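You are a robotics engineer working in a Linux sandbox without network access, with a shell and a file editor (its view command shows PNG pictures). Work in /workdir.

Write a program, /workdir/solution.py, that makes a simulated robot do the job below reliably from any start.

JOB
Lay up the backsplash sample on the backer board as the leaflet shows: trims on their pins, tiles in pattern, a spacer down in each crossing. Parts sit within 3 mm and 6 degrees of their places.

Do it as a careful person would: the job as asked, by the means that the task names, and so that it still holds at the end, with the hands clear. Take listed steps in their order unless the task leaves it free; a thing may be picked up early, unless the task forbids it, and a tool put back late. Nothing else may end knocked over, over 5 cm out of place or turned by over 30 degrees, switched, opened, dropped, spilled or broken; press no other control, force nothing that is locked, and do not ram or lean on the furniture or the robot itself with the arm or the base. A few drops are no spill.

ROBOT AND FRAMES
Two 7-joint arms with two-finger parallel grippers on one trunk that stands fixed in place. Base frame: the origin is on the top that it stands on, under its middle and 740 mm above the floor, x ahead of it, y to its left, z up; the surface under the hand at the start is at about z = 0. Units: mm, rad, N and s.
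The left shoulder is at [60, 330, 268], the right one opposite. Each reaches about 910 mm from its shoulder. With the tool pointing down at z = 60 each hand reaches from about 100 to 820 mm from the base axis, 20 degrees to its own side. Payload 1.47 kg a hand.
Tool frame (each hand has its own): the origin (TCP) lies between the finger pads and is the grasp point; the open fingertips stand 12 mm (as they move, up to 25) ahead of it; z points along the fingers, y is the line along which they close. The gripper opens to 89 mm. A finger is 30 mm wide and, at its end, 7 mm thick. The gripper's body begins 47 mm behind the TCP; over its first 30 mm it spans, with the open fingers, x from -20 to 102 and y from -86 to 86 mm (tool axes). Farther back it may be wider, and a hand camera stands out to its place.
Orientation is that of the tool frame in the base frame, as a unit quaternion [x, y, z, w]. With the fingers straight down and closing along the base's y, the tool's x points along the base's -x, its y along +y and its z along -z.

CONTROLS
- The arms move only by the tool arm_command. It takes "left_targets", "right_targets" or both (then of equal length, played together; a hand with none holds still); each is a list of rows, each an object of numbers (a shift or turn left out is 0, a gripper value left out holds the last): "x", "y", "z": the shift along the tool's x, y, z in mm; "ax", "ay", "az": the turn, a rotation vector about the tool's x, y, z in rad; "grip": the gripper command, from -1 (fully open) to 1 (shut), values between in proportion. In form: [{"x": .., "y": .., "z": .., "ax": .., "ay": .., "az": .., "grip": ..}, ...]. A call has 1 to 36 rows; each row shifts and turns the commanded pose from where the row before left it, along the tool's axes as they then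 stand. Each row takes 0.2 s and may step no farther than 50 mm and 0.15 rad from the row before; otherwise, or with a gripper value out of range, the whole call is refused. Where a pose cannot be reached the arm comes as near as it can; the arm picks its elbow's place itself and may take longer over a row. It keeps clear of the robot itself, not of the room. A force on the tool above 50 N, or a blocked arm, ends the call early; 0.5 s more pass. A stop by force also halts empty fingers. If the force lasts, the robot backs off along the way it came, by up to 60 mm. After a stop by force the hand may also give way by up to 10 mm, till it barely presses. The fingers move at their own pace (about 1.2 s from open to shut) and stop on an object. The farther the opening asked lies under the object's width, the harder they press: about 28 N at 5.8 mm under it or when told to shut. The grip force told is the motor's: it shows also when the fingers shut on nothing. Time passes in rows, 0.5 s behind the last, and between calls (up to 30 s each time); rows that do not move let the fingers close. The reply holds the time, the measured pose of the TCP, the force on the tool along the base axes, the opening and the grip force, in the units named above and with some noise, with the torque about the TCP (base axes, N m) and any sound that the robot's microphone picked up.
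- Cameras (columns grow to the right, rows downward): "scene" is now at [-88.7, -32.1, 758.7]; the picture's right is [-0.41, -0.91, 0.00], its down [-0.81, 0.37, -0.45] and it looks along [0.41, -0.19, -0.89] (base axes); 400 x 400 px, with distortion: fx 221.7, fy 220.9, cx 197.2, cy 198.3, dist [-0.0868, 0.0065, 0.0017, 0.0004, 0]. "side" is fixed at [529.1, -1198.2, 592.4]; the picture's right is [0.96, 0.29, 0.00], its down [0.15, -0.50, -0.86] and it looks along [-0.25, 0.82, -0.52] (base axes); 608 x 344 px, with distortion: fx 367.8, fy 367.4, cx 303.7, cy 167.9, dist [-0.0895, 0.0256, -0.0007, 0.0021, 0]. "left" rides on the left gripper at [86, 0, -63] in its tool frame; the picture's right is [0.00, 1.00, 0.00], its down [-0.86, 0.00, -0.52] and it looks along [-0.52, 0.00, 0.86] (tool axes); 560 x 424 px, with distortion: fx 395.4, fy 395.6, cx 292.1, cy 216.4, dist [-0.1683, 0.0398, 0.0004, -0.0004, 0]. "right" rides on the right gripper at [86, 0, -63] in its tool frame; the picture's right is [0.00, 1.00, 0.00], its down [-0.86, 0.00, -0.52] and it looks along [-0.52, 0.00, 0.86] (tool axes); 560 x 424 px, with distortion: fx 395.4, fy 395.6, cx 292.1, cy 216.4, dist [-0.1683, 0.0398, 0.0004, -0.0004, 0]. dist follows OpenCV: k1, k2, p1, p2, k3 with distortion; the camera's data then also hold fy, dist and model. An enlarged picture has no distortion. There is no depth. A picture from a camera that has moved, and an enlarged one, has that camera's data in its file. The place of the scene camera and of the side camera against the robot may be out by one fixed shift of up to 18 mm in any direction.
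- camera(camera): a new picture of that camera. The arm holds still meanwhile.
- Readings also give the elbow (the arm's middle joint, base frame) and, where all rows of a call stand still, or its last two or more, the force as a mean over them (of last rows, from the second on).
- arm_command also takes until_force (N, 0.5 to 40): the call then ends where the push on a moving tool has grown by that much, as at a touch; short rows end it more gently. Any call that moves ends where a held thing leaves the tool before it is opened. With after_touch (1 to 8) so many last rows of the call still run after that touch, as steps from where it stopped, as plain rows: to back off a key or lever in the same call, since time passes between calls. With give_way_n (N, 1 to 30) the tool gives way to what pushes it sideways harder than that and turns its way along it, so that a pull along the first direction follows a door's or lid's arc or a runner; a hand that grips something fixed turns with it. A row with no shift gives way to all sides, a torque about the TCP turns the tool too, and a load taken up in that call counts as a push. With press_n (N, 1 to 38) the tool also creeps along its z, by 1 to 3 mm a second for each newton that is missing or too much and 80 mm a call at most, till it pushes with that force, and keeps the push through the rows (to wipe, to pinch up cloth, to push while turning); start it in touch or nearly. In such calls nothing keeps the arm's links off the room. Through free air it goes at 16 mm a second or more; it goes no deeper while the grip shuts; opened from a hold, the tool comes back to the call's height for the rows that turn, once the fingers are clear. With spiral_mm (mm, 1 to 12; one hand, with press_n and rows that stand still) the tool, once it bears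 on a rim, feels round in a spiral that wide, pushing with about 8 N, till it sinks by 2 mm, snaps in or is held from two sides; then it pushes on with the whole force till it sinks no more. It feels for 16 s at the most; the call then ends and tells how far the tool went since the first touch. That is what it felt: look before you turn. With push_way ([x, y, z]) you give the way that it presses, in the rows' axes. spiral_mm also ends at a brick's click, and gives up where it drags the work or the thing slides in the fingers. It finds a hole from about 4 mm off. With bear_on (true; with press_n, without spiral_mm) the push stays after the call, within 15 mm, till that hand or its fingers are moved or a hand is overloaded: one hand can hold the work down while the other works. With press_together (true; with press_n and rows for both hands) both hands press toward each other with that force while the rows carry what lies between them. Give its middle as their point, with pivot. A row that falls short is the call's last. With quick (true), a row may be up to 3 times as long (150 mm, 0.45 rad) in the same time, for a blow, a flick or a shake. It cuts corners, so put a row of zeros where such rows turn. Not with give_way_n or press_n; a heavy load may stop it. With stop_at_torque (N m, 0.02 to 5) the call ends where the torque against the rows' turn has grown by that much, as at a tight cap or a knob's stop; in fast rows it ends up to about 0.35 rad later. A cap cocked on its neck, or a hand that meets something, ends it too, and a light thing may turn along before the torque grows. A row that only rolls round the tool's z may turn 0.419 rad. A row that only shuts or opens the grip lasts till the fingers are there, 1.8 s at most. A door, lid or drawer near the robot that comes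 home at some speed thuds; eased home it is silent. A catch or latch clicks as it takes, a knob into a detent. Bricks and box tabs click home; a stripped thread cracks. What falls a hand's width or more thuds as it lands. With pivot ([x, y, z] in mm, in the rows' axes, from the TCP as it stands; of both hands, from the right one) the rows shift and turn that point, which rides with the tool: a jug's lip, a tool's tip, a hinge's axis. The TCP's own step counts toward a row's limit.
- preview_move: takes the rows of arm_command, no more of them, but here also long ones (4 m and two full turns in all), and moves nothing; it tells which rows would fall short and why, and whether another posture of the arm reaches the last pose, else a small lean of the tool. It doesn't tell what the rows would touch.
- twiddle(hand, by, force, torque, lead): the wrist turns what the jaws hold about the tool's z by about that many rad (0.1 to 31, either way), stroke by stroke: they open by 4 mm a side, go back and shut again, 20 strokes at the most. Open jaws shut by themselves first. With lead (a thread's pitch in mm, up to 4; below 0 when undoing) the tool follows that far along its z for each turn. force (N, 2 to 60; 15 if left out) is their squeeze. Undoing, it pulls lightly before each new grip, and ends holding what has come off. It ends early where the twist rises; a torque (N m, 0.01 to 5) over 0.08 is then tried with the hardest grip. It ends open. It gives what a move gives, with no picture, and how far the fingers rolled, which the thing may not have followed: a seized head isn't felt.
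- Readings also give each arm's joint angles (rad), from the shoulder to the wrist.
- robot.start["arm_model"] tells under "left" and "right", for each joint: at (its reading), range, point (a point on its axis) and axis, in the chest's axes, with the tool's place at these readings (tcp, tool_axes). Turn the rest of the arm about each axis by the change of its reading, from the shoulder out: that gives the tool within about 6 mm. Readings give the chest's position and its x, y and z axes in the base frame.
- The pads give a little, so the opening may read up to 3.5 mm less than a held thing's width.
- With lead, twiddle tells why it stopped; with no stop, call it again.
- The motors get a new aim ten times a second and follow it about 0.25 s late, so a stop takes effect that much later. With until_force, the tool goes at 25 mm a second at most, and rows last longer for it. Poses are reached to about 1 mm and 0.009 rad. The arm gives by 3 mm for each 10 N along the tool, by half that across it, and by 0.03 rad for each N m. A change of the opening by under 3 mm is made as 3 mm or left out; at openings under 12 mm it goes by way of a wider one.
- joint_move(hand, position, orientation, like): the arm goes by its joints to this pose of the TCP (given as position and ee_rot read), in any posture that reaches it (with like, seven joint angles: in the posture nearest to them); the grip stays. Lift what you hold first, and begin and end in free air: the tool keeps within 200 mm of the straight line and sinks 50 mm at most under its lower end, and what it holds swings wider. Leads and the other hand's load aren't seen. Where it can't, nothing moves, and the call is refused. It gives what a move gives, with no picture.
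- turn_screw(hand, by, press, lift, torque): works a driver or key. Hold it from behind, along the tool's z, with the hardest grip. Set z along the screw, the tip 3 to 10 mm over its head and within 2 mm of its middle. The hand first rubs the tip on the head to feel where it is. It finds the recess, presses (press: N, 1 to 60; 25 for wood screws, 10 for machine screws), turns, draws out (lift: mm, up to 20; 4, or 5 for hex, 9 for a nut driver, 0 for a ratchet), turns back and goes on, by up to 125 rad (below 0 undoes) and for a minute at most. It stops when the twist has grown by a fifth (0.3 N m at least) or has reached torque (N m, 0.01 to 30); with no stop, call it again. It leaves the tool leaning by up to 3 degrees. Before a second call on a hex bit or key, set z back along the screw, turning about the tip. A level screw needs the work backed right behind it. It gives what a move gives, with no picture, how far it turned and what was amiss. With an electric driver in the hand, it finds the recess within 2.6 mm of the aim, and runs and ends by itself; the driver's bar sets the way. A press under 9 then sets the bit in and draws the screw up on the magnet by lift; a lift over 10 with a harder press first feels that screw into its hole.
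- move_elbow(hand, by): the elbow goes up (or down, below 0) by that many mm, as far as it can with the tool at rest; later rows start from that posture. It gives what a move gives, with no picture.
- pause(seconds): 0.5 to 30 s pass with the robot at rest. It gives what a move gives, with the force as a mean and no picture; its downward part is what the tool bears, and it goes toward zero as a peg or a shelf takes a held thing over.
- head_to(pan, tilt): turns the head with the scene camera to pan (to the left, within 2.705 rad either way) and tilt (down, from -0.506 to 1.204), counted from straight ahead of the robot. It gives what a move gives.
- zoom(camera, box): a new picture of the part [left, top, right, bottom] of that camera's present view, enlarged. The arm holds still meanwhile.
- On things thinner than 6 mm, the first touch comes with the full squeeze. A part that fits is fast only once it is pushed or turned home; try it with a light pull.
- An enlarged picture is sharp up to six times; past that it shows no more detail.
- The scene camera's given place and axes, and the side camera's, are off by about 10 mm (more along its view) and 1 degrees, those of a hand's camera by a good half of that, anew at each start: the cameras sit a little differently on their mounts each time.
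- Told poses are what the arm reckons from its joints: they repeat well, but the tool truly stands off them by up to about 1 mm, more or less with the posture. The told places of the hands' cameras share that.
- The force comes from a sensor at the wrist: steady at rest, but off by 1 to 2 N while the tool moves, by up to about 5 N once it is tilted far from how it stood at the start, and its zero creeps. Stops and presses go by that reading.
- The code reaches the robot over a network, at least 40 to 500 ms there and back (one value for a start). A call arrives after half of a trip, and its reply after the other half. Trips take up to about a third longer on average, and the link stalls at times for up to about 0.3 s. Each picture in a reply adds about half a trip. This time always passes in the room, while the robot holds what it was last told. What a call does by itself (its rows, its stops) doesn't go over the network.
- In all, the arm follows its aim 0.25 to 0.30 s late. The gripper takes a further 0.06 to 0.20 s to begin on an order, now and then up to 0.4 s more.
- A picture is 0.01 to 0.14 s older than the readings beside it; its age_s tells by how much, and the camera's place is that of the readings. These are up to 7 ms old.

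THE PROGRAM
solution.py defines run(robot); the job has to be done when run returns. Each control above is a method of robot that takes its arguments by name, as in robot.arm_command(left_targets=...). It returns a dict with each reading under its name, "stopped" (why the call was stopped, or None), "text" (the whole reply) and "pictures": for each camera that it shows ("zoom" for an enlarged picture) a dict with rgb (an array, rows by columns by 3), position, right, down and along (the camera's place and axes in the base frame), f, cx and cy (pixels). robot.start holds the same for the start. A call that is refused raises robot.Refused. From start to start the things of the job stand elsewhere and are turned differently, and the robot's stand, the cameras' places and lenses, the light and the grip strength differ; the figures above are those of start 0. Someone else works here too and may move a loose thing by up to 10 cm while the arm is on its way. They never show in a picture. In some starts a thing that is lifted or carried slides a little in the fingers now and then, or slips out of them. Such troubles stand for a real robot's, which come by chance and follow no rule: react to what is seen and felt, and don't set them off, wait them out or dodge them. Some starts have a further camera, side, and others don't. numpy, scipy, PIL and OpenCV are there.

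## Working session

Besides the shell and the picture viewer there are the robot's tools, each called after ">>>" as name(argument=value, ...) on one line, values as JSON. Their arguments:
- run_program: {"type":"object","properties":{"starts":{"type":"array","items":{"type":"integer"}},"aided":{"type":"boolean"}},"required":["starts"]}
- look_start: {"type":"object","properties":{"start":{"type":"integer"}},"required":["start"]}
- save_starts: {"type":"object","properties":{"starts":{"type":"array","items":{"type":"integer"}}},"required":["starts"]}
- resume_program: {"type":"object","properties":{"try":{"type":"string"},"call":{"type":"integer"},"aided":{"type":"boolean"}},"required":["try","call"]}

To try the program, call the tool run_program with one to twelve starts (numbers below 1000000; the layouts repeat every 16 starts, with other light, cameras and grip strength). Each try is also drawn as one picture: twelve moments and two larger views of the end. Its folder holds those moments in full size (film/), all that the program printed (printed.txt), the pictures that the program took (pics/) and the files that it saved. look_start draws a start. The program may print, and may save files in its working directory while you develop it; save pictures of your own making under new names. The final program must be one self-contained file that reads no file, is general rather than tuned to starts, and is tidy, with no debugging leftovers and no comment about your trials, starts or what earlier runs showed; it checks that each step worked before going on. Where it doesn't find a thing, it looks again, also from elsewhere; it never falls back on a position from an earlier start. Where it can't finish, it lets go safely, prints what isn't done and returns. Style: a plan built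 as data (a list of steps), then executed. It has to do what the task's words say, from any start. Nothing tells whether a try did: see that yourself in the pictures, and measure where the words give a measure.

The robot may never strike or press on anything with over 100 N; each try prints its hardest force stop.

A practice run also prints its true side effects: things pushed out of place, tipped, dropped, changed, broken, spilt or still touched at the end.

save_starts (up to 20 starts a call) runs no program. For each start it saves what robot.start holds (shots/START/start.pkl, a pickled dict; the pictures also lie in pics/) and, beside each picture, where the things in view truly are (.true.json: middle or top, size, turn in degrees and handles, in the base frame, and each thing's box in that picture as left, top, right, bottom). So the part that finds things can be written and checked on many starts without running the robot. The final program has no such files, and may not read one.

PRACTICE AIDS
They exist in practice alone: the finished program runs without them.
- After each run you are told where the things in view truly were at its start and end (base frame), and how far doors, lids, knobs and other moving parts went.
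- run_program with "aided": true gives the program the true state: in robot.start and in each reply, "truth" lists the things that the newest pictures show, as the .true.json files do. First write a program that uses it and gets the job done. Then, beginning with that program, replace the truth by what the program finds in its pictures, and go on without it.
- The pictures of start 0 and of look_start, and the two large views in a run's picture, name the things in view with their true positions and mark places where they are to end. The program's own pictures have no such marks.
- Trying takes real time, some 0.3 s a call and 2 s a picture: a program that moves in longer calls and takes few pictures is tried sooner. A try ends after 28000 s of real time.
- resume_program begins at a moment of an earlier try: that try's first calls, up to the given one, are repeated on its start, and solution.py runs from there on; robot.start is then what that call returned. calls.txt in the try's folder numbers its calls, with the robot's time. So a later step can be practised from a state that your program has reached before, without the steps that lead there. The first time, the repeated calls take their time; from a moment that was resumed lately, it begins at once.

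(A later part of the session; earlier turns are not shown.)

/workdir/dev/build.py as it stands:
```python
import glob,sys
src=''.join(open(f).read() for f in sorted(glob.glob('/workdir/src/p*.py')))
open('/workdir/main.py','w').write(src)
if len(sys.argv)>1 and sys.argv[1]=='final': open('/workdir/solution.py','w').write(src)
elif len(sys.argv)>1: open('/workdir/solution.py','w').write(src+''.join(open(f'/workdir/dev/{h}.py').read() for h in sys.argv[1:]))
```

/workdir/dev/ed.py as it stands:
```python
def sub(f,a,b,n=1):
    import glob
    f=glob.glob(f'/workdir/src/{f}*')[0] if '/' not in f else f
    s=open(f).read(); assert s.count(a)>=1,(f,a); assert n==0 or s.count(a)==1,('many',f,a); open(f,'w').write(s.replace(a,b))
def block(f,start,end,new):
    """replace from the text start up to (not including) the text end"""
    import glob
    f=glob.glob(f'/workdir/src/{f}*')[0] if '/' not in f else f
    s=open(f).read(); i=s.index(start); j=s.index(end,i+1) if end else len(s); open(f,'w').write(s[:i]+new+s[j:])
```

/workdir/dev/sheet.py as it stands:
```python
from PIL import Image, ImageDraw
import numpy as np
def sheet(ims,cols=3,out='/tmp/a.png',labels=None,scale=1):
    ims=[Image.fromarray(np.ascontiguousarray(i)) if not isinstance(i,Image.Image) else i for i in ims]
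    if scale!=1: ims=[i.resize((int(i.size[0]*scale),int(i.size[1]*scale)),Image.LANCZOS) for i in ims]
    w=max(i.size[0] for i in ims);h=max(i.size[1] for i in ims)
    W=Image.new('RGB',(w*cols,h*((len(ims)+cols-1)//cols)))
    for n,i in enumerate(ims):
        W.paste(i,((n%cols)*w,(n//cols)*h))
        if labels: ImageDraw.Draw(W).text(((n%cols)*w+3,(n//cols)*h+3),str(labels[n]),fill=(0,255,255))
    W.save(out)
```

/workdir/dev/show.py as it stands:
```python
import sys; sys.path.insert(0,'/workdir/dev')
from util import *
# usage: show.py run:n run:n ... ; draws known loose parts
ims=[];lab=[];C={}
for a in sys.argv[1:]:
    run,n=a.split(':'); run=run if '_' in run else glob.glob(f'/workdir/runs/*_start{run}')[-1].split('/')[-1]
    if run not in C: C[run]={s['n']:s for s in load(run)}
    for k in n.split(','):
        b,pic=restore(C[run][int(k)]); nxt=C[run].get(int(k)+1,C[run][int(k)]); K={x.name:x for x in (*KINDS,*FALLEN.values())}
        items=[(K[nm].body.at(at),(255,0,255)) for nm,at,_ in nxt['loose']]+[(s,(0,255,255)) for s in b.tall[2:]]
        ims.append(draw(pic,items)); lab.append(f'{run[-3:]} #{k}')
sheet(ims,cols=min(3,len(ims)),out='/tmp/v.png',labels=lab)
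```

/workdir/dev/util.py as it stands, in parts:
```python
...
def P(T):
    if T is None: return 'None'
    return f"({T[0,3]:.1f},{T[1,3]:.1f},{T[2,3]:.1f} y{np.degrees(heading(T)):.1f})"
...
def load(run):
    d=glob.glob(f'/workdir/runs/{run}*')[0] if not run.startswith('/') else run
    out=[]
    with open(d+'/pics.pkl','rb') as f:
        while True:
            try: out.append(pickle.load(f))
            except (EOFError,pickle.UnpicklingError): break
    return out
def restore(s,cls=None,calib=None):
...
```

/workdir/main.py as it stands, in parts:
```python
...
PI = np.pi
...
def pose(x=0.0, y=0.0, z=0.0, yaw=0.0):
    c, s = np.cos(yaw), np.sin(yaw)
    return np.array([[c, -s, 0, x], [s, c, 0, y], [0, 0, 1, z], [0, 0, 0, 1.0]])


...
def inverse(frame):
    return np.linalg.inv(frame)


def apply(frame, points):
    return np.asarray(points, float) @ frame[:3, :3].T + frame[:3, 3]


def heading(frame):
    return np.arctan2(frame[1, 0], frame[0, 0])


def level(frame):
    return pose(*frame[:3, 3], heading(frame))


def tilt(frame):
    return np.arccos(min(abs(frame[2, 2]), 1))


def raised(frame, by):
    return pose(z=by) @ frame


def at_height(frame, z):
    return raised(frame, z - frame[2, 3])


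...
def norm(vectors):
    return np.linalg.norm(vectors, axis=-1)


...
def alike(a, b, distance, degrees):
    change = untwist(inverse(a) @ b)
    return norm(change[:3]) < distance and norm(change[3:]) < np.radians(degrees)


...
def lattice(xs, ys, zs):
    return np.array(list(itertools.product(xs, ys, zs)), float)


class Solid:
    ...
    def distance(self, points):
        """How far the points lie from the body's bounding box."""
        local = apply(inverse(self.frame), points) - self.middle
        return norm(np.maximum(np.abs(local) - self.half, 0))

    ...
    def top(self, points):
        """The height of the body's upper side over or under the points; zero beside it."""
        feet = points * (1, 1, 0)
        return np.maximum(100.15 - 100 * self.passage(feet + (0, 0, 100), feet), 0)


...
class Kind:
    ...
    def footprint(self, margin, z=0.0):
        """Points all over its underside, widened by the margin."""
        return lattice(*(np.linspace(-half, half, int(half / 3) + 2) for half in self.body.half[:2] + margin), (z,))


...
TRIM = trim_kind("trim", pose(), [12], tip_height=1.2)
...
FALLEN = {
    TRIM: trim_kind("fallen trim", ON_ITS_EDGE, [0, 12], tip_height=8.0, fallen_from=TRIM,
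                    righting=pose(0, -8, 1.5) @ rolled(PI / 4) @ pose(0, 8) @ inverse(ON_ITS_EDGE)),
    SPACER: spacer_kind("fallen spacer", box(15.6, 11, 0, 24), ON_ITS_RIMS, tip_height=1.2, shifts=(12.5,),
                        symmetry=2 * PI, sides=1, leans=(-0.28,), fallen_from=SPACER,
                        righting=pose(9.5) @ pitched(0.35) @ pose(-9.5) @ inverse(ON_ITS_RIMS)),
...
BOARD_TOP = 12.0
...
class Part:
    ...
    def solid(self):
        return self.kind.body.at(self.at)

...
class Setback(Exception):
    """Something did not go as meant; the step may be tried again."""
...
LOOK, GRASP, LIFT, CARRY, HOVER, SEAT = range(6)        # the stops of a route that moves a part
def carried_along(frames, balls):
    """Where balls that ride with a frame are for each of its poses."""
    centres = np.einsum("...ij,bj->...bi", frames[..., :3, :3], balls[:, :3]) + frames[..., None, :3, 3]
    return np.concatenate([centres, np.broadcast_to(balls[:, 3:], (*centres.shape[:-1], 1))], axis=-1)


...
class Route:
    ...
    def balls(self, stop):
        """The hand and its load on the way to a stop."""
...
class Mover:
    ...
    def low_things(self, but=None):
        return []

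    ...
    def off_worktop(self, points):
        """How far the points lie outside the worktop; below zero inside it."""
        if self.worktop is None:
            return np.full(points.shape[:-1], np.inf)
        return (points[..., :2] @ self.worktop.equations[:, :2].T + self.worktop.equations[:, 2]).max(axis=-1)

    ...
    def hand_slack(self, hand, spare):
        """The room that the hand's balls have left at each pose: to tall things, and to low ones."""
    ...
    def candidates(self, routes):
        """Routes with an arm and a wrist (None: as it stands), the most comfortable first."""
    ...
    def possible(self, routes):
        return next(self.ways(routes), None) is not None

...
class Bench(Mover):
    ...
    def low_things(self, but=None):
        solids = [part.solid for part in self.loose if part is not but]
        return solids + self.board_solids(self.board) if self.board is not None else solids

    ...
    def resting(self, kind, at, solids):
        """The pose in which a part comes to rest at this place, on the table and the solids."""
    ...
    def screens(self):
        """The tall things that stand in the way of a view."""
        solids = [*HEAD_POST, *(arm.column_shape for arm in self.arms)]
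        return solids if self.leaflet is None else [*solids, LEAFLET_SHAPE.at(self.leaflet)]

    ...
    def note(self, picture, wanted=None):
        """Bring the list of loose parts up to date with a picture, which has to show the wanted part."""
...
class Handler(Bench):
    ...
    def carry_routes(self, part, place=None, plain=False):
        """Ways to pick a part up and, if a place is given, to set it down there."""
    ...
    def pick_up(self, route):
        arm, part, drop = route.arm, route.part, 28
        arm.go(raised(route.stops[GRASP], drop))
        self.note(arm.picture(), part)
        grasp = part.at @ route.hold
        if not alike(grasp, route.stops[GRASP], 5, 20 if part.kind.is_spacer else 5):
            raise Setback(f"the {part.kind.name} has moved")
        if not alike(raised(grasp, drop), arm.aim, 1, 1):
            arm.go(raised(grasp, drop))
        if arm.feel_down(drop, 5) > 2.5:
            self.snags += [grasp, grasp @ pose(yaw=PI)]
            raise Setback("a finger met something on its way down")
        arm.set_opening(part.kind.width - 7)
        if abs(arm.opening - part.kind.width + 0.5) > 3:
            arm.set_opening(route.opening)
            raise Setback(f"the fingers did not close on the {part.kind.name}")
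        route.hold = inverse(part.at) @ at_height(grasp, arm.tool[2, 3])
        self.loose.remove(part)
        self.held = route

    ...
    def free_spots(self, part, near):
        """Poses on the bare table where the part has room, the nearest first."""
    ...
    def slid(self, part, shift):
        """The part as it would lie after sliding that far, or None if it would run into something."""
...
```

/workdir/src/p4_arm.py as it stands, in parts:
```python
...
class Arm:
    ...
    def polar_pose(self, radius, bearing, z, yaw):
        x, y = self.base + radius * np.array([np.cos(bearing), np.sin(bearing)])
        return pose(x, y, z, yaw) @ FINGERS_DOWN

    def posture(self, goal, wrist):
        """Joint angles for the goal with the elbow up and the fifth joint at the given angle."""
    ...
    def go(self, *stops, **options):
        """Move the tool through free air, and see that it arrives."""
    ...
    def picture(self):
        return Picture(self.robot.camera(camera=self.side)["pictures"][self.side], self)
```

>>> resume_program(try="022_start224", call=92)

```text
start 224: the program ran to its end; ended at 998 s after 588 calls; force stops 0; side effects: none; picture: runs/024_start224/film.png
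truly, at the start (base frame, mm): backer board middle [301.0, -274.0, 11.0], turned -91.0 degrees; edge trim middle [466.0, -729.0, 6.0], turned 75.0 degrees; edge trim middle [390.0, -641.0, 6.0], turned -98.0 degrees; wall tile middle [197.0, -677.0, 5.0], turned 45.0 degrees; wall tile middle [565.0, 188.0, 5.0], turned 39.0 degrees; wall tile middle [299.0, 120.0, 5.0], turned -84.0 degrees; wall tile middle [505.0, 5.0, 5.0], turned -139.0 degrees; wall tile middle [297.0, -14.0, 5.0], turned -99.0 degrees; wall tile middle [383.0, 140.0, 5.0], turned -82.0 degrees; liner tile middle [409.0, -542.0, 5.0], turned -86.0 degrees; liner tile middle [59.0, -472.0, 5.0], turned 44.0 degrees; liner tile middle [299.0, -547.0, 5.0], turned 150.0 degrees; wall tile middle [152.0, 182.0, 5.0], turned 108.0 degrees; wall tile middle [386.0, -1.0, 5.0], turned -106.0 degrees; wall tile middle [116.0, -33.0, 5.0], turned 180.0 degrees; cross spacer middle [115.0, -120.0, 14.0], turned 1.0 degrees
truly, at the end (base frame, mm): backer board middle [290.0, -225.0, 11.0], turned -89.0 degrees; edge trim middle [292.0, -56.0, 19.0], turned 90.0 degrees; edge trim middle [368.0, -435.0, 8.0], turned 86.0 degrees; wall tile middle [197.0, -677.0, 5.0], turned 45.0 degrees; wall tile middle [565.0, 188.0, 5.0], turned 39.0 degrees; wall tile middle [299.0, 120.0, 5.0], turned -85.0 degrees; wall tile middle [505.0, 5.0, 5.0], turned -139.0 degrees; wall tile middle [291.0, 13.0, 5.0], turned -94.0 degrees; wall tile middle [383.0, 140.0, 5.0], turned -82.0 degrees; liner tile middle [409.0, -542.0, 5.0], turned -86.0 degrees; liner tile middle [59.0, -472.0, 5.0], turned 44.0 degrees; liner tile middle [299.0, -547.0, 5.0], turned 150.0 degrees; wall tile middle [152.0, 182.0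, 5.0], turned 108.0 degrees; wall tile middle [152.0, 47.0, 5.0], turned -179.0 degrees; wall tile middle [116.0, -33.0, 5.0], turned 180.0 degrees; cross spacer middle [115.0, -120.0, 14.0], turned 1.0 degrees
Stopped: no trim can be brought to its place.
Not done: right trim
997.9 134 cpu 201 setbacks 12
```

```bash
cd /workdir && W=190 dev/L 024_start224 | grep -a "=====\|SETBACK\|DOUBT\|INJECT\|RIGHTED\|pick_up\|drag \|move_aside\|wanted\|REFOUND\|feel_down" | cut -c1-160 | head -80
```

```text
[ 239.1 c49] note wanted (288.8,-128.3,14.4 y-2.0 tilt4.0,3.3) #16 green:4 white:4 blue :3 trim:1 space:6
[ 241.7 c53] note wanted (289.5,-129.0,12.0 y-2.0) #17 green:4 white:4 blue :3 trim:1 space:6
[ 241.7 c53] SETBACK the trim has moved
[ 243.5 c57] note wanted (289.0,-128.8,15.4 y-2.0 tilt-0.6,2.6) #18 green:4 white:4 blue :3 trim:1 space:6
[ 246.0 c61] note wanted (289.5,-128.7,12.0 y-2.0) #19 green:4 white:4 blue :3 trim:1 space:6
[ 249.6 c63] feel_down by 28.0 short 0.6
[ 250.9 c64] pick_up trim (289.5,-128.7,12.0 y-2.0) hold (5.0,0.0,29.8 y0.0) w 16.0
[ 256.8 c70] feel_down by 15.0 short 1.9
[ 258.6 c73] lay ===== left trim: (-169.8,3.2,12.0 y90.0) misfit 0.43
[ 258.6 c73] move_aside -> False
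[ 277.2 c83] note wanted (402.3,-476.1,0.0 y173.9) #22 green:4 white:4 blue :3 trim:0 space:6
[ 278.7 c85] drag fallen trim [-69.72 6.3 ] (402.3,-476.1,43.6 y-96.1)
[ 281.2 c87] feel_down by 12.0 short 4.6
[ 285.5 c90] SETBACK the fallen trim is not where it was
[ 293.8 c95] doubtful_steps DOUBT [] [cpu 1.27]
[ 293.8 c95] move_aside -> False
[ 301.1 c99] note wanted (387.9,-464.8,0.0 y-0.9) #26 green:4 white:4 blue :3 trim:0 space:6 [cpu 1.85]
[ 303.8 c101] drag fallen trim [-64.44 -27.35] (387.9,-464.8,43.6 y-0.9)
[ 306.3 c103] feel_down by 12.0 short 4.8
[ 310.8 c106] SETBACK the fallen trim is not where it was
[ 313.4 c108] SETBACK the board is not where it was
[ 326.8 c119] refind_board REFOUND (290.4,-224.5,0.0 y-89.0) [cpu 1.40]
[ 328.3 c121] doubtful_steps DOUBT []
[ 330.7 c124] note wanted (382.4,17.9,0.0 y75.4) #35 green:4 white:4 blue :3 trim:0 space:6
[ 333.0 c128] note wanted (382.2,17.1,0.0 y75.5) #36 green:4 white:4 blue :3 trim:0 space:6
[ 335.7 c129] feel_down by 28.0 short 0.4
[ 337.6 c130] pick_up green tile (382.2,17.1,0.0 y75.5) hold (0.0,0.0,24.6 y-0.0) w 49.9
[ 344.6 c133] feel_down by 19.0 short 4.4
[ 346.5 c135] move_aside -> True
[ 346.5 c135] move_aside -> False
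[ 356.6 c141] note wanted (404.5,-466.2,0.0 y179.2) #37 green:4 white:4 blue :3 trim:0 space:6
[ 359.4 c143] drag fallen trim [-28.6 -63.89] (404.5,-466.2,43.6 y-60.8)
[ 361.8 c145] feel_down by 12.0 short 4.8
[ 366.1 c148] note wanted (341.7,-439.4,0.0 y179.3) #38 green:4 white:4 blue :3 trim:0 space:5
[ 366.1 c148] move_aside -> False
[ 370.9 c151] note wanted (341.5,-439.5,0.0 y179.2) #39 green:4 white:4 blue :3 trim:0 space:5
[ 372.2 c153] drag fallen trim [ -2.07 -69.97] (341.5,-439.5,43.6 y-90.8)
[ 374.7 c155] feel_down by 12.0 short 4.7
[ 379.2 c158] note wanted (273.8,-439.7,0.0 y179.2) #40 green:4 white:4 blue :3 trim:0 space:5
[ 379.2 c158] move_aside -> False
[ 383.0 c161] note wanted (272.7,-439.1,0.0 y179.2) #41 green:4 white:4 blue :3 trim:0 space:5
[ 384.3 c163] drag fallen trim [ 2.2 69.97] (272.7,-439.1,43.6 y-90.8)
[ 386.7 c165] feel_down by 12.0 short 4.6
[ 391.3 c168] note wanted (342.1,-439.8,0.0 y179.2) #42 green:4 white:4 blue :3 trim:0 space:5
[ 391.3 c168] move_aside -> False
[ 396.2 c171] note wanted (342.1,-440.2,0.0 y179.3) #43 green:4 white:4 blue :3 trim:0 space:5
[ 398.7 c173] drag fallen trim [ -2.21 -69.97] (342.1,-440.2,43.6 y-90.7)
[ 401.2 c175] feel_down by 12.0 short 4.5
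[ 405.6 c178] note wanted (274.8,-438.7,0.0 y179.1) #44 green:4 white:4 blue :3 trim:0 space:5
[ 405.6 c178] move_aside -> False
[ 409.6 c181] note wanted (275.2,-438.8,0.0 y179.2) #45 green:4 white:4 blue :3 trim:0 space:5
[ 410.9 c183] drag fallen trim [ 2.27 69.96] (275.2,-438.8,43.6 y-90.8)
[ 413.3 c185] feel_down by 12.0 short 4.7
[ 417.9 c188] note wanted (344.9,-440.2,0.0 y179.2) #46 green:4 white:4 blue :3 trim:0 space:5
[ 417.9 c188] move_aside -> False
[ 423.0 c191] note wanted (344.7,-439.6,0.0 y179.2) #47 green:4 white:4 blue :3 trim:0 space:6 [cpu 1.07]
[ 426.0 c193] drag fallen trim [ -2.16 -69.97] (344.7,-439.6,43.6 y-0.8)
[ 428.5 c195] feel_down by 12.0 short 4.7
[ 432.8 c198] note wanted (253.4,-438.6,0.0 y179.0) #48 green:4 white:4 blue :3 trim:0 space:6
[ 432.8 c198] move_aside -> False
[ 437.6 c201] note wanted (278.5,-439.2,0.0 y179.2) #49 green:4 white:4 blue :3 trim:0 space:6
[ 439.6 c203] drag fallen trim [ 2.49 69.96] (278.5,-439.2,43.6 y-0.8)
[ 442.0 c205] feel_down by 12.0 short 4.7
[ 446.4 c208] note wanted (329.6,-440.1,0.0 y178.9) #50 green:4 white:4 blue :3 trim:0 space:6 [cpu 1.38]
[ 446.4 c208] SETBACK no trim can be brought to its place
[ 455.5 c215] doubtful_steps DOUBT []
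[ 455.5 c215] move_aside -> False
[ 462.2 c219] note wanted (345.9,-441.2,0.0 y-0.8) #54 green:4 white:4 blue :3 trim:0 space:6
[ 464.1 c221] drag fallen trim [-12.37 -27.33] (345.9,-441.2,43.6 y59.2)
[ 466.6 c223] feel_down by 12.0 short 4.7
[ 469.3 c226] note wanted (321.4,-429.5,0.0 y-0.8) #55 green:4 white:4 blue :3 trim:0 space:6
[ 469.3 c226] move_aside -> False
[ 474.1 c229] note wanted (324.9,-429.6,0.0 y-1.0) #56 green:4 white:4 blue :3 trim:0 space:6 [cpu 1.33]
[ 477.4 c231] drag fallen trim [ 15.92 -42.09] (324.9,-429.6,43.6 y-31.0)
[ 479.8 c233] feel_down by 12.0 short 5.2
[ 483.3 c236] note wanted (281.9,-445.9,0.0 y-1.0) #57 green:4 white:4 blue :3 trim:0 space:6
[ 483.3 c236] move_aside -> False
[ 488.3 c239] note wanted (282.2,-446.0,0.0 y-0.9) #58 green:4 white:4 blue :3 trim:0 space:6
[ 490.1 c241] drag fallen trim [ 2.42 69.96] (282.2,-446.0,43.6 y-45.9)
[ 492.5 c243] feel_down by 12.0 short 4.8
```

```bash
cd /workdir && export OMP_NUM_THREADS=1; python3 dev/build.py; python3 dev/show.py 024_start224:22,23,26,27,39,41; cat > /tmp/t.py <<'E'
import sys; sys.path.insert(0,'/workdir/dev')
from util import *
C={s['n']:s for s in load('024_start224')}
b,pic=restore(C[22]); part=[p for p in b.loose if p.kind.fallen_from is TRIM][0]
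print(P(b.board),P(part.at))
shift=b.board[:2,:2]@np.array([-69.7,6.3])
for f in (0.1,0.2,0.3,0.5,0.75,1):
    r=b.slid(part,shift*f); print(f,r and (P(r.at),tilt(r.at)))
E
python3 /tmp/t.py
```

```text
(301.1,-273.9,0.0 y-91.1) (401.9,-477.5,0.0 y173.7)
0.1 None
0.2 None
0.3 None
0.5 None
0.75 ('(407.7,-425.3,12.0 y170.3)', np.float64(0.0))
1 ('(409.6,-407.9,12.0 y170.3)', np.float64(0.0))
```

View /tmp/v.png

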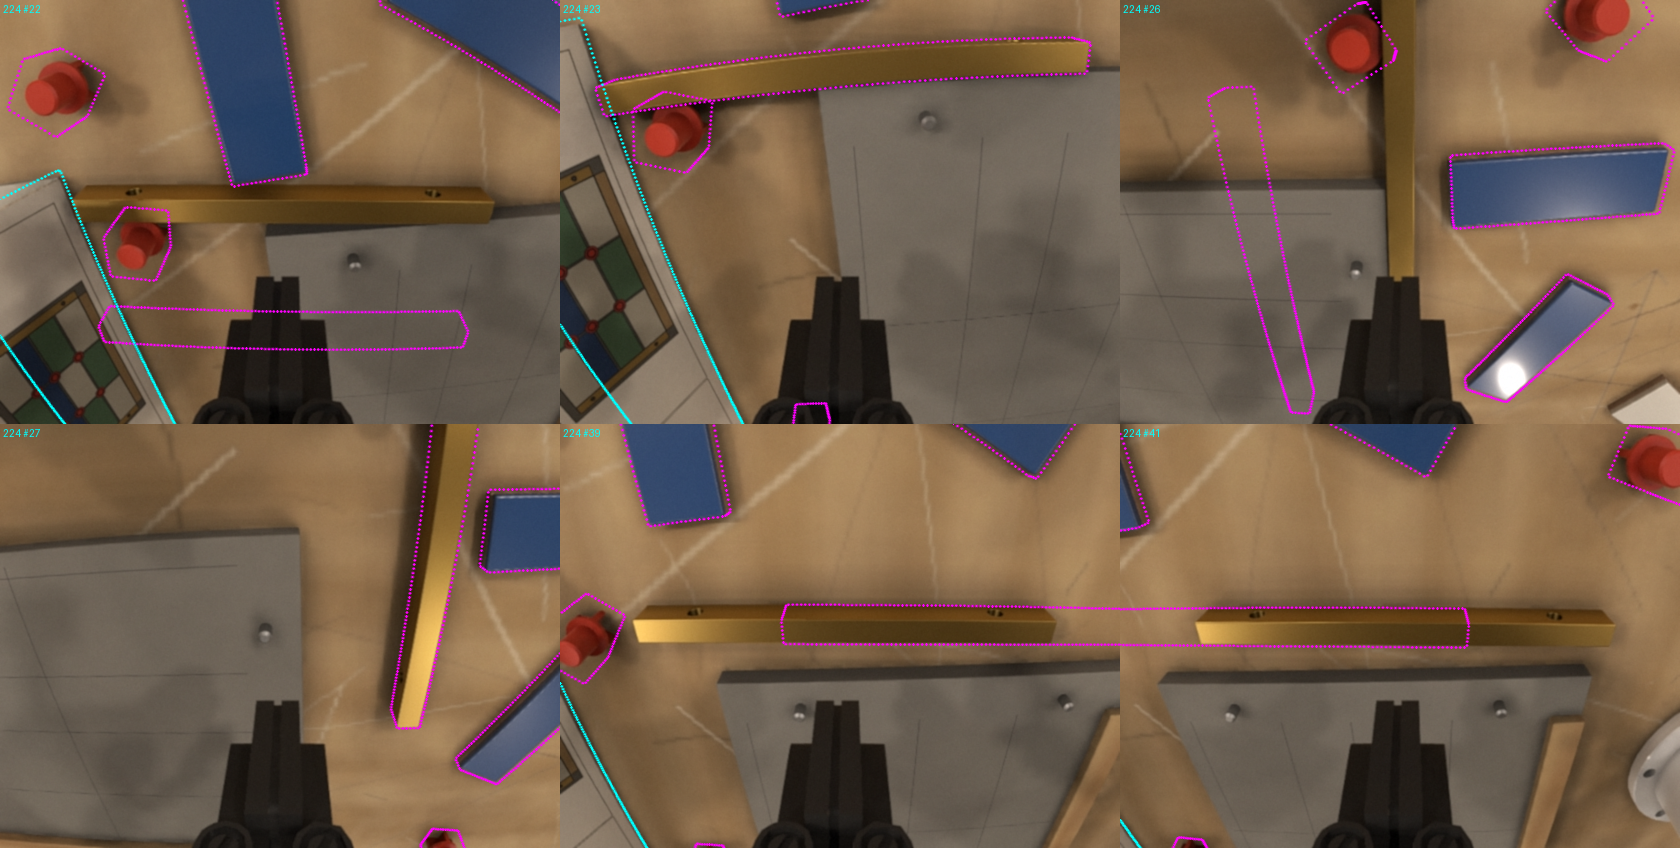

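```bash
cd /workdir && export OMP_NUM_THREADS=1; python3 - <<'E'
import sys; sys.path.insert(0,'dev')
from ed import *
block('p7','    def slid(self','    def useful_shifts','''    def slid(self, part, shift):
        """The part as it would lie after sliding that far, or None if it would run into something."""
        at, count, reach = part.at, int(norm(shift) / 8) + 1, norm(shift) + part.kind.body.half[0] + 20
        solids = [solid for solid in self.low_things(part) if solid.distance(at[:3, 3]) < reach]
        rim = part.kind.footprint(-1 if norm(shift) < 40 else 4, 2)

        def overlaps(frame):
            points = apply(frame, rim)
            return np.array([(solid.top(points) - points[:, 2]).clip(0).sum() for solid in solids])

        for _ in range(count):
            moved = pose(*shift / count) @ at
            if ((overlaps(moved) > overlaps(at) + 1).any()
                    or any(solid.distance(apply(moved, rim)).min() == 0 for solid in self.screens())):
                return None
            at = self.resting(part.kind, moved, solids)
        return Part(part.kind, at)

''')
E
python3 dev/build.py; cat > /tmp/t.py <<'E'
import sys; sys.path.insert(0,'/workdir/dev')
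from util import *
C={s['n']:s for s in load('024_start224')}
b,pic=restore(C[41]); part=[p for p in b.loose if p.kind.fallen_from is TRIM][0]
b.is_table[:]=True
for a in b.arms:
    if a is not b.active: a.rest=a.posture(a.polar_pose(400,1.65,400,1.65),0.0)
print(P(b.board),P(part.at), b.possible(b.carry_routes(part)))
t=time.time(); spots=list(itertools.islice(b.free_spots(part,part.at[:3,3]),400)); print(len(spots),time.time()-t)
n=0
for spot in spots[:120]:
    R=b.carry_routes(part,spot,True)
    fit=[[round(float(np.min(b.hand_slack(carried_along(stop[None], r.balls(k)), r.part))),1) for k,stop in enumerate(r.stops)] for r in R]
    if n<6: print(P(spot),fit[:2], len(b.candidates(R)))
    n+=1
E
python3 /tmp/t.py
```

```text
(290.4,-224.5,0.0 y-89.0) (273.8,-439.7,0.0 y179.2) True
4 0.29616737365722656
(254.7,-465.2,0.0 y1.0) [[65.9, 7.5, 52.5, 35.7, 16.6, 1.1], [65.9, 7.5, 52.5, 34.1, 16.6, 1.1]] 11
(444.1,138.2,0.0 y-89.0) [[65.9, 7.5, 52.5, 44.5, 16.6, 1.1], [65.9, 7.5, 52.5, 44.5, 16.6, 1.1]] 8
(564.8,100.3,0.0 y1.0) [[65.9, 7.5, 52.5, 44.5, 16.6, 1.1], [65.9, 7.5, 52.5, 44.5, 0.9, -5.3]] 8
(443.4,178.2,0.0 y-89.0) [[65.9, 7.5, 52.5, 44.5, 16.6, 1.1], [65.9, 7.5, 52.5, 44.5, 16.6, 1.1]] 8
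```

```bash
cd /workdir && export OMP_NUM_THREADS=1; python3 - <<'E'
import sys; sys.path.insert(0,'dev')
from ed import *
block('p7','    def free_spots(self','    def move_aside','''    def free_spots(self, part, near):
        """Poses where the part has room, the nearest first: on the bare table or, to right a trim, on the board."""
        places, solids = self.cells[self.off_worktop(self.cells) < -35], self.low_things(part) + self.screens()
        if part.kind is FALLEN[TRIM]:
            places = np.vstack([places, apply(self.board, lattice((-60, 0, 60), (0, 30), (BOARD_TOP,)))])
        around = part.kind.footprint(22, 1)
        for place in places[np.argsort(norm(places - near))]:
            for turn in np.arange(0, part.kind.symmetry, PI / 4):
                spot = pose(*place, heading(self.board) + turn)
                has_ground = place[2] > 0 or self.is_table[part.kind.body.at(spot).distance(self.cells) < 32].all()
                if has_ground and all(solid.distance(apply(spot, around)).min() > 0 for solid in solids):
                    yield spot

''')
E
python3 dev/build.py; cat >> /tmp/t.py <<'E'
for spot in spots[:12]: print(P(spot), b.possible(b.carry_routes(part,spot)))
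E
python3 /tmp/t.py; python3 dev/build.py hook job first
```

```text
(290.4,-224.5,0.0 y-89.0) (273.8,-439.7,0.0 y179.2) True
15 0.3567967414855957
(254.7,-465.2,0.0 y1.0) [[65.9, 7.5, 52.5, 35.7, 16.6, 1.1], [65.9, 7.5, 52.5, 34.1, 16.6, 1.1]] 11
(291.5,-284.5,12.0 y-89.0) [[65.9, 7.5, 52.5, 33.0, 17.1, 1.6], [65.9, 7.5, 52.5, 33.0, -46.5, -49.5]] 10
(321.5,-284.0,12.0 y-89.0) [[65.9, 7.5, 52.5, 33.0, 17.1, 1.6], [65.9, 7.5, 52.5, 33.0, -22.7, -27.0]] 10
(321.5,-284.0,12.0 y-44.0) [[65.9, 7.5, 52.5, 33.0, 17.1, 1.6], [65.9, 7.5, 52.5, 33.0, 17.1, 1.6]] 14
(321.5,-284.0,12.0 y1.0) [[65.9, 7.5, 52.5, 33.0, 17.1, 1.6], [65.9, 7.5, 52.5, 33.0, 17.1, 1.6]] 14
(321.5,-284.0,12.0 y46.0) [[65.9, 7.5, 52.5, 33.0, 17.1, 1.6], [65.9, 7.5, 52.5, 33.0, 17.1, 1.6]] 14
(254.7,-465.2,0.0 y1.0) True
(291.5,-284.5,12.0 y-89.0) True
(321.5,-284.0,12.0 y-89.0) True
(321.5,-284.0,12.0 y-44.0) True
(321.5,-284.0,12.0 y1.0) True
(321.5,-284.0,12.0 y46.0) True
(290.4,-224.5,12.0 y-89.0) True
(320.4,-224.0,12.0 y-89.0) True
(320.4,-224.0,12.0 y-44.0) True
(320.4,-224.0,12.0 y1.0) True
(320.4,-224.0,12.0 y46.0) True
(319.4,-164.0,12.0 y1.0) True
```

>>> resume_program(try="022_start224", call=92)

```text
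start 224: the program ran to its end; ended at 343 s after 147 calls; force stops 0; side effects: none; picture: runs/025_start224/film.png
truly, at the start (base frame, mm): backer board middle [301.0, -274.0, 11.0], turned -91.0 degrees; edge trim middle [466.0, -729.0, 6.0], turned 75.0 degrees; edge trim middle [390.0, -641.0, 6.0], turned -98.0 degrees; wall tile middle [197.0, -677.0, 5.0], turned 45.0 degrees; wall tile middle [565.0, 188.0, 5.0], turned 39.0 degrees; wall tile middle [299.0, 120.0, 5.0], turned -84.0 degrees; wall tile middle [505.0, 5.0, 5.0], turned -139.0 degrees; wall tile middle [297.0, -14.0, 5.0], turned -99.0 degrees; wall tile middle [383.0, 140.0, 5.0], turned -82.0 degrees; liner tile middle [409.0, -542.0, 5.0], turned -86.0 degrees; liner tile middle [59.0, -472.0, 5.0], turned 44.0 degrees; liner tile middle [299.0, -547.0, 5.0], turned 150.0 degrees; wall tile middle [152.0, 182.0, 5.0], turned 108.0 degrees; wall tile middle [386.0, -1.0, 5.0], turned -106.0 degrees; wall tile middle [116.0, -33.0, 5.0], turned 180.0 degrees; cross spacer middle [115.0, -120.0, 14.0], turned 1.0 degrees
truly, at the end (base frame, mm): backer board middle [301.0, -274.0, 11.0], turned -91.0 degrees; edge trim middle [308.0, -105.0, 19.0], turned 89.0 degrees; edge trim middle [301.0, -444.0, 19.0], turned -91.0 degrees; wall tile middle [197.0, -677.0, 5.0], turned 45.0 degrees; wall tile middle [565.0, 188.0, 5.0], turned 39.0 degrees; wall tile middle [299.0, 120.0, 5.0], turned -84.0 degrees; wall tile middle [505.0, 5.0, 5.0], turned -139.0 degrees; wall tile middle [297.0, -14.0, 5.0], turned -99.0 degrees; wall tile middle [383.0, 140.0, 5.0], turned -82.0 degrees; liner tile middle [409.0, -541.0, 5.0], turned -86.0 degrees; liner tile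 middle [59.0, -472.0, 5.0], turned 44.0 degrees; liner tile middle [299.0, -547.0, 5.0], turned 150.0 degrees; wall tile middle [152.0, 182.0, 5.0], turned 108.0 degrees; wall tile middle [386.0, -1.0, 5.0], turned -106.0 degrees; wall tile middle [116.0, -33.0, 5.0], turned 180.0 degrees; cross spacer middle [115.0, -120.0, 14.0], turned 1.0 degrees
The sample is laid up.
343.1 36 cpu 24 setbacks 4
```

```bash
cd /workdir && W=190 dev/L 025_start224 | grep -a "=====\|SETBACK\|DOUBT\|INJECT\|RIGHTED\|pick_up\|drag \|move_aside\|wanted\|REFOUND\|feel_down" | cut -c1-160 | head -80
```

```text
[ 238.9 c50] note wanted (288.3,-129.3,14.7 y-1.9 tilt-4.4,3.0) #16 green:3 white:4 blue :3 trim:1 space:6
[ 241.9 c54] note wanted (289.1,-128.8,12.0 y-1.8) #17 green:3 white:4 blue :3 trim:1 space:6
[ 241.9 c54] SETBACK the trim has moved
[ 243.6 c58] note wanted (288.0,-129.9,14.4 y-1.9 tilt-5.4,3.2) #18 green:3 white:4 blue :3 trim:1 space:6
[ 246.0 c62] note wanted (289.3,-128.0,12.0 y-1.7) #19 green:3 white:4 blue :3 trim:1 space:6
[ 246.0 c62] SETBACK the trim has moved
[ 247.8 c66] note wanted (287.0,-129.2,14.4 y-2.1 tilt3.7,3.4) #20 green:3 white:4 blue :3 trim:1 space:6
[ 250.4 c70] note wanted (289.3,-128.4,12.0 y-1.8) #21 green:3 white:4 blue :3 trim:1 space:6
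[ 250.4 c70] SETBACK the trim has moved
[ 252.3 c74] note wanted (289.1,-128.6,12.0 y-1.7) #22 green:3 white:4 blue :3 trim:1 space:6
[ 255.1 c78] note wanted (289.1,-128.4,12.0 y-1.8) #23 green:3 white:4 blue :3 trim:1 space:6
[ 257.8 c79] feel_down by 28.0 short 0.1
[ 259.2 c80] pick_up trim (289.1,-128.4,12.0 y-1.8) hold (5.0,0.0,26.7 y0.0) w 16.0
[ 264.5 c85] feel_down by 15.0 short 3.0
[ 267.1 c88] lay ===== left trim: (-169.0,3.1,12.0 y89.9) misfit 0.42 [cpu 1.18]
[ 282.3 c98] note wanted (401.6,-475.3,0.0 y173.5) #26 green:3 white:4 blue :3 trim:0 space:6 [cpu 1.13]
[ 285.6 c102] note wanted (401.5,-476.3,6.4 y174.1 tilt-1.1,-5.6) #27 green:3 white:4 blue :3 trim:0 space:6 [cpu 1.05]
[ 285.6 c102] SETBACK the fallen trim has moved
[ 291.2 c106] doubtful_steps DOUBT []
[ 295.4 c110] note wanted (403.8,-475.4,0.0 y173.6) #29 green:3 white:4 blue :3 trim:0 space:6 [cpu 1.29]
[ 298.6 c114] note wanted (401.2,-476.1,0.0 y174.0) #30 green:3 white:4 blue :3 trim:0 space:6 [cpu 1.04]
[ 303.1 c116] feel_down by 28.0 short 0.6
[ 304.4 c117] pick_up fallen trim (401.2,-476.1,0.0 y174.0) hold (-35.0,0.0,34.1 y180.0) w 12.1 [cpu 1.07]
[ 312.1 c120] feel_down by 19.0 short 3.2
[ 313.9 c122] move_aside -> True [cpu 2.47]
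[ 315.7 c125] note wanted (330.3,-334.2,12.0 y-91.2) #31 green:3 white:4 blue :3 trim:1 space:6
[ 317.7 c129] note wanted (330.7,-334.1,12.0 y-91.2) #32 green:3 white:4 blue :3 trim:1 space:6
[ 320.5 c130] feel_down by 28.0 short 0.4
[ 321.8 c131] pick_up trim (330.7,-334.1,12.0 y-91.2) hold (-5.0,-0.0,27.2 y180.0) w 16.0
[ 329.5 c136] feel_down by 15.0 short 2.2
[ 331.4 c139] lay ===== right trim: (169.4,3.6,12.0 y90.2) misfit 0.57 [cpu 2.98]
[ 337.8 c145] doubtful_steps DOUBT []
```

```bash
cd /workdir && export OMP_NUM_THREADS=1; python3 - <<'E'
import sys; sys.path.insert(0,'dev')
from ed import *
sub('p7','''        arm, part, drop = route.arm, route.part, 28
        arm.go(raised(route.stops[GRASP], drop))
        self.note(arm.picture(), part)
        grasp = part.at @ route.hold
        if not alike(grasp, route.stops[GRASP], 5, 20 if part.kind.is_spacer else 5):
            raise Setback(f"the {part.kind.name} has moved")
''','''        arm, part, planned, drop = route.arm, route.part, route.part.at, 28
        arm.go(raised(route.stops[GRASP], drop))
        self.note(arm.picture(), part)
        if abs((part.at - planned)[2, 3]) < 7:          # from so near, its lean shows less well than before
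            part.at = at_height(level(part.at), planned[2, 3]) @ inverse(level(planned)) @ planned
        grasp = part.at @ route.hold
        if not alike(grasp, route.stops[GRASP], 5, 20 if part.kind.is_spacer else 5):
            raise Setback(f"the {part.kind.name} has moved")
''')
E
python3 dev/build.py hook job trims
```

```text
(no output)
```

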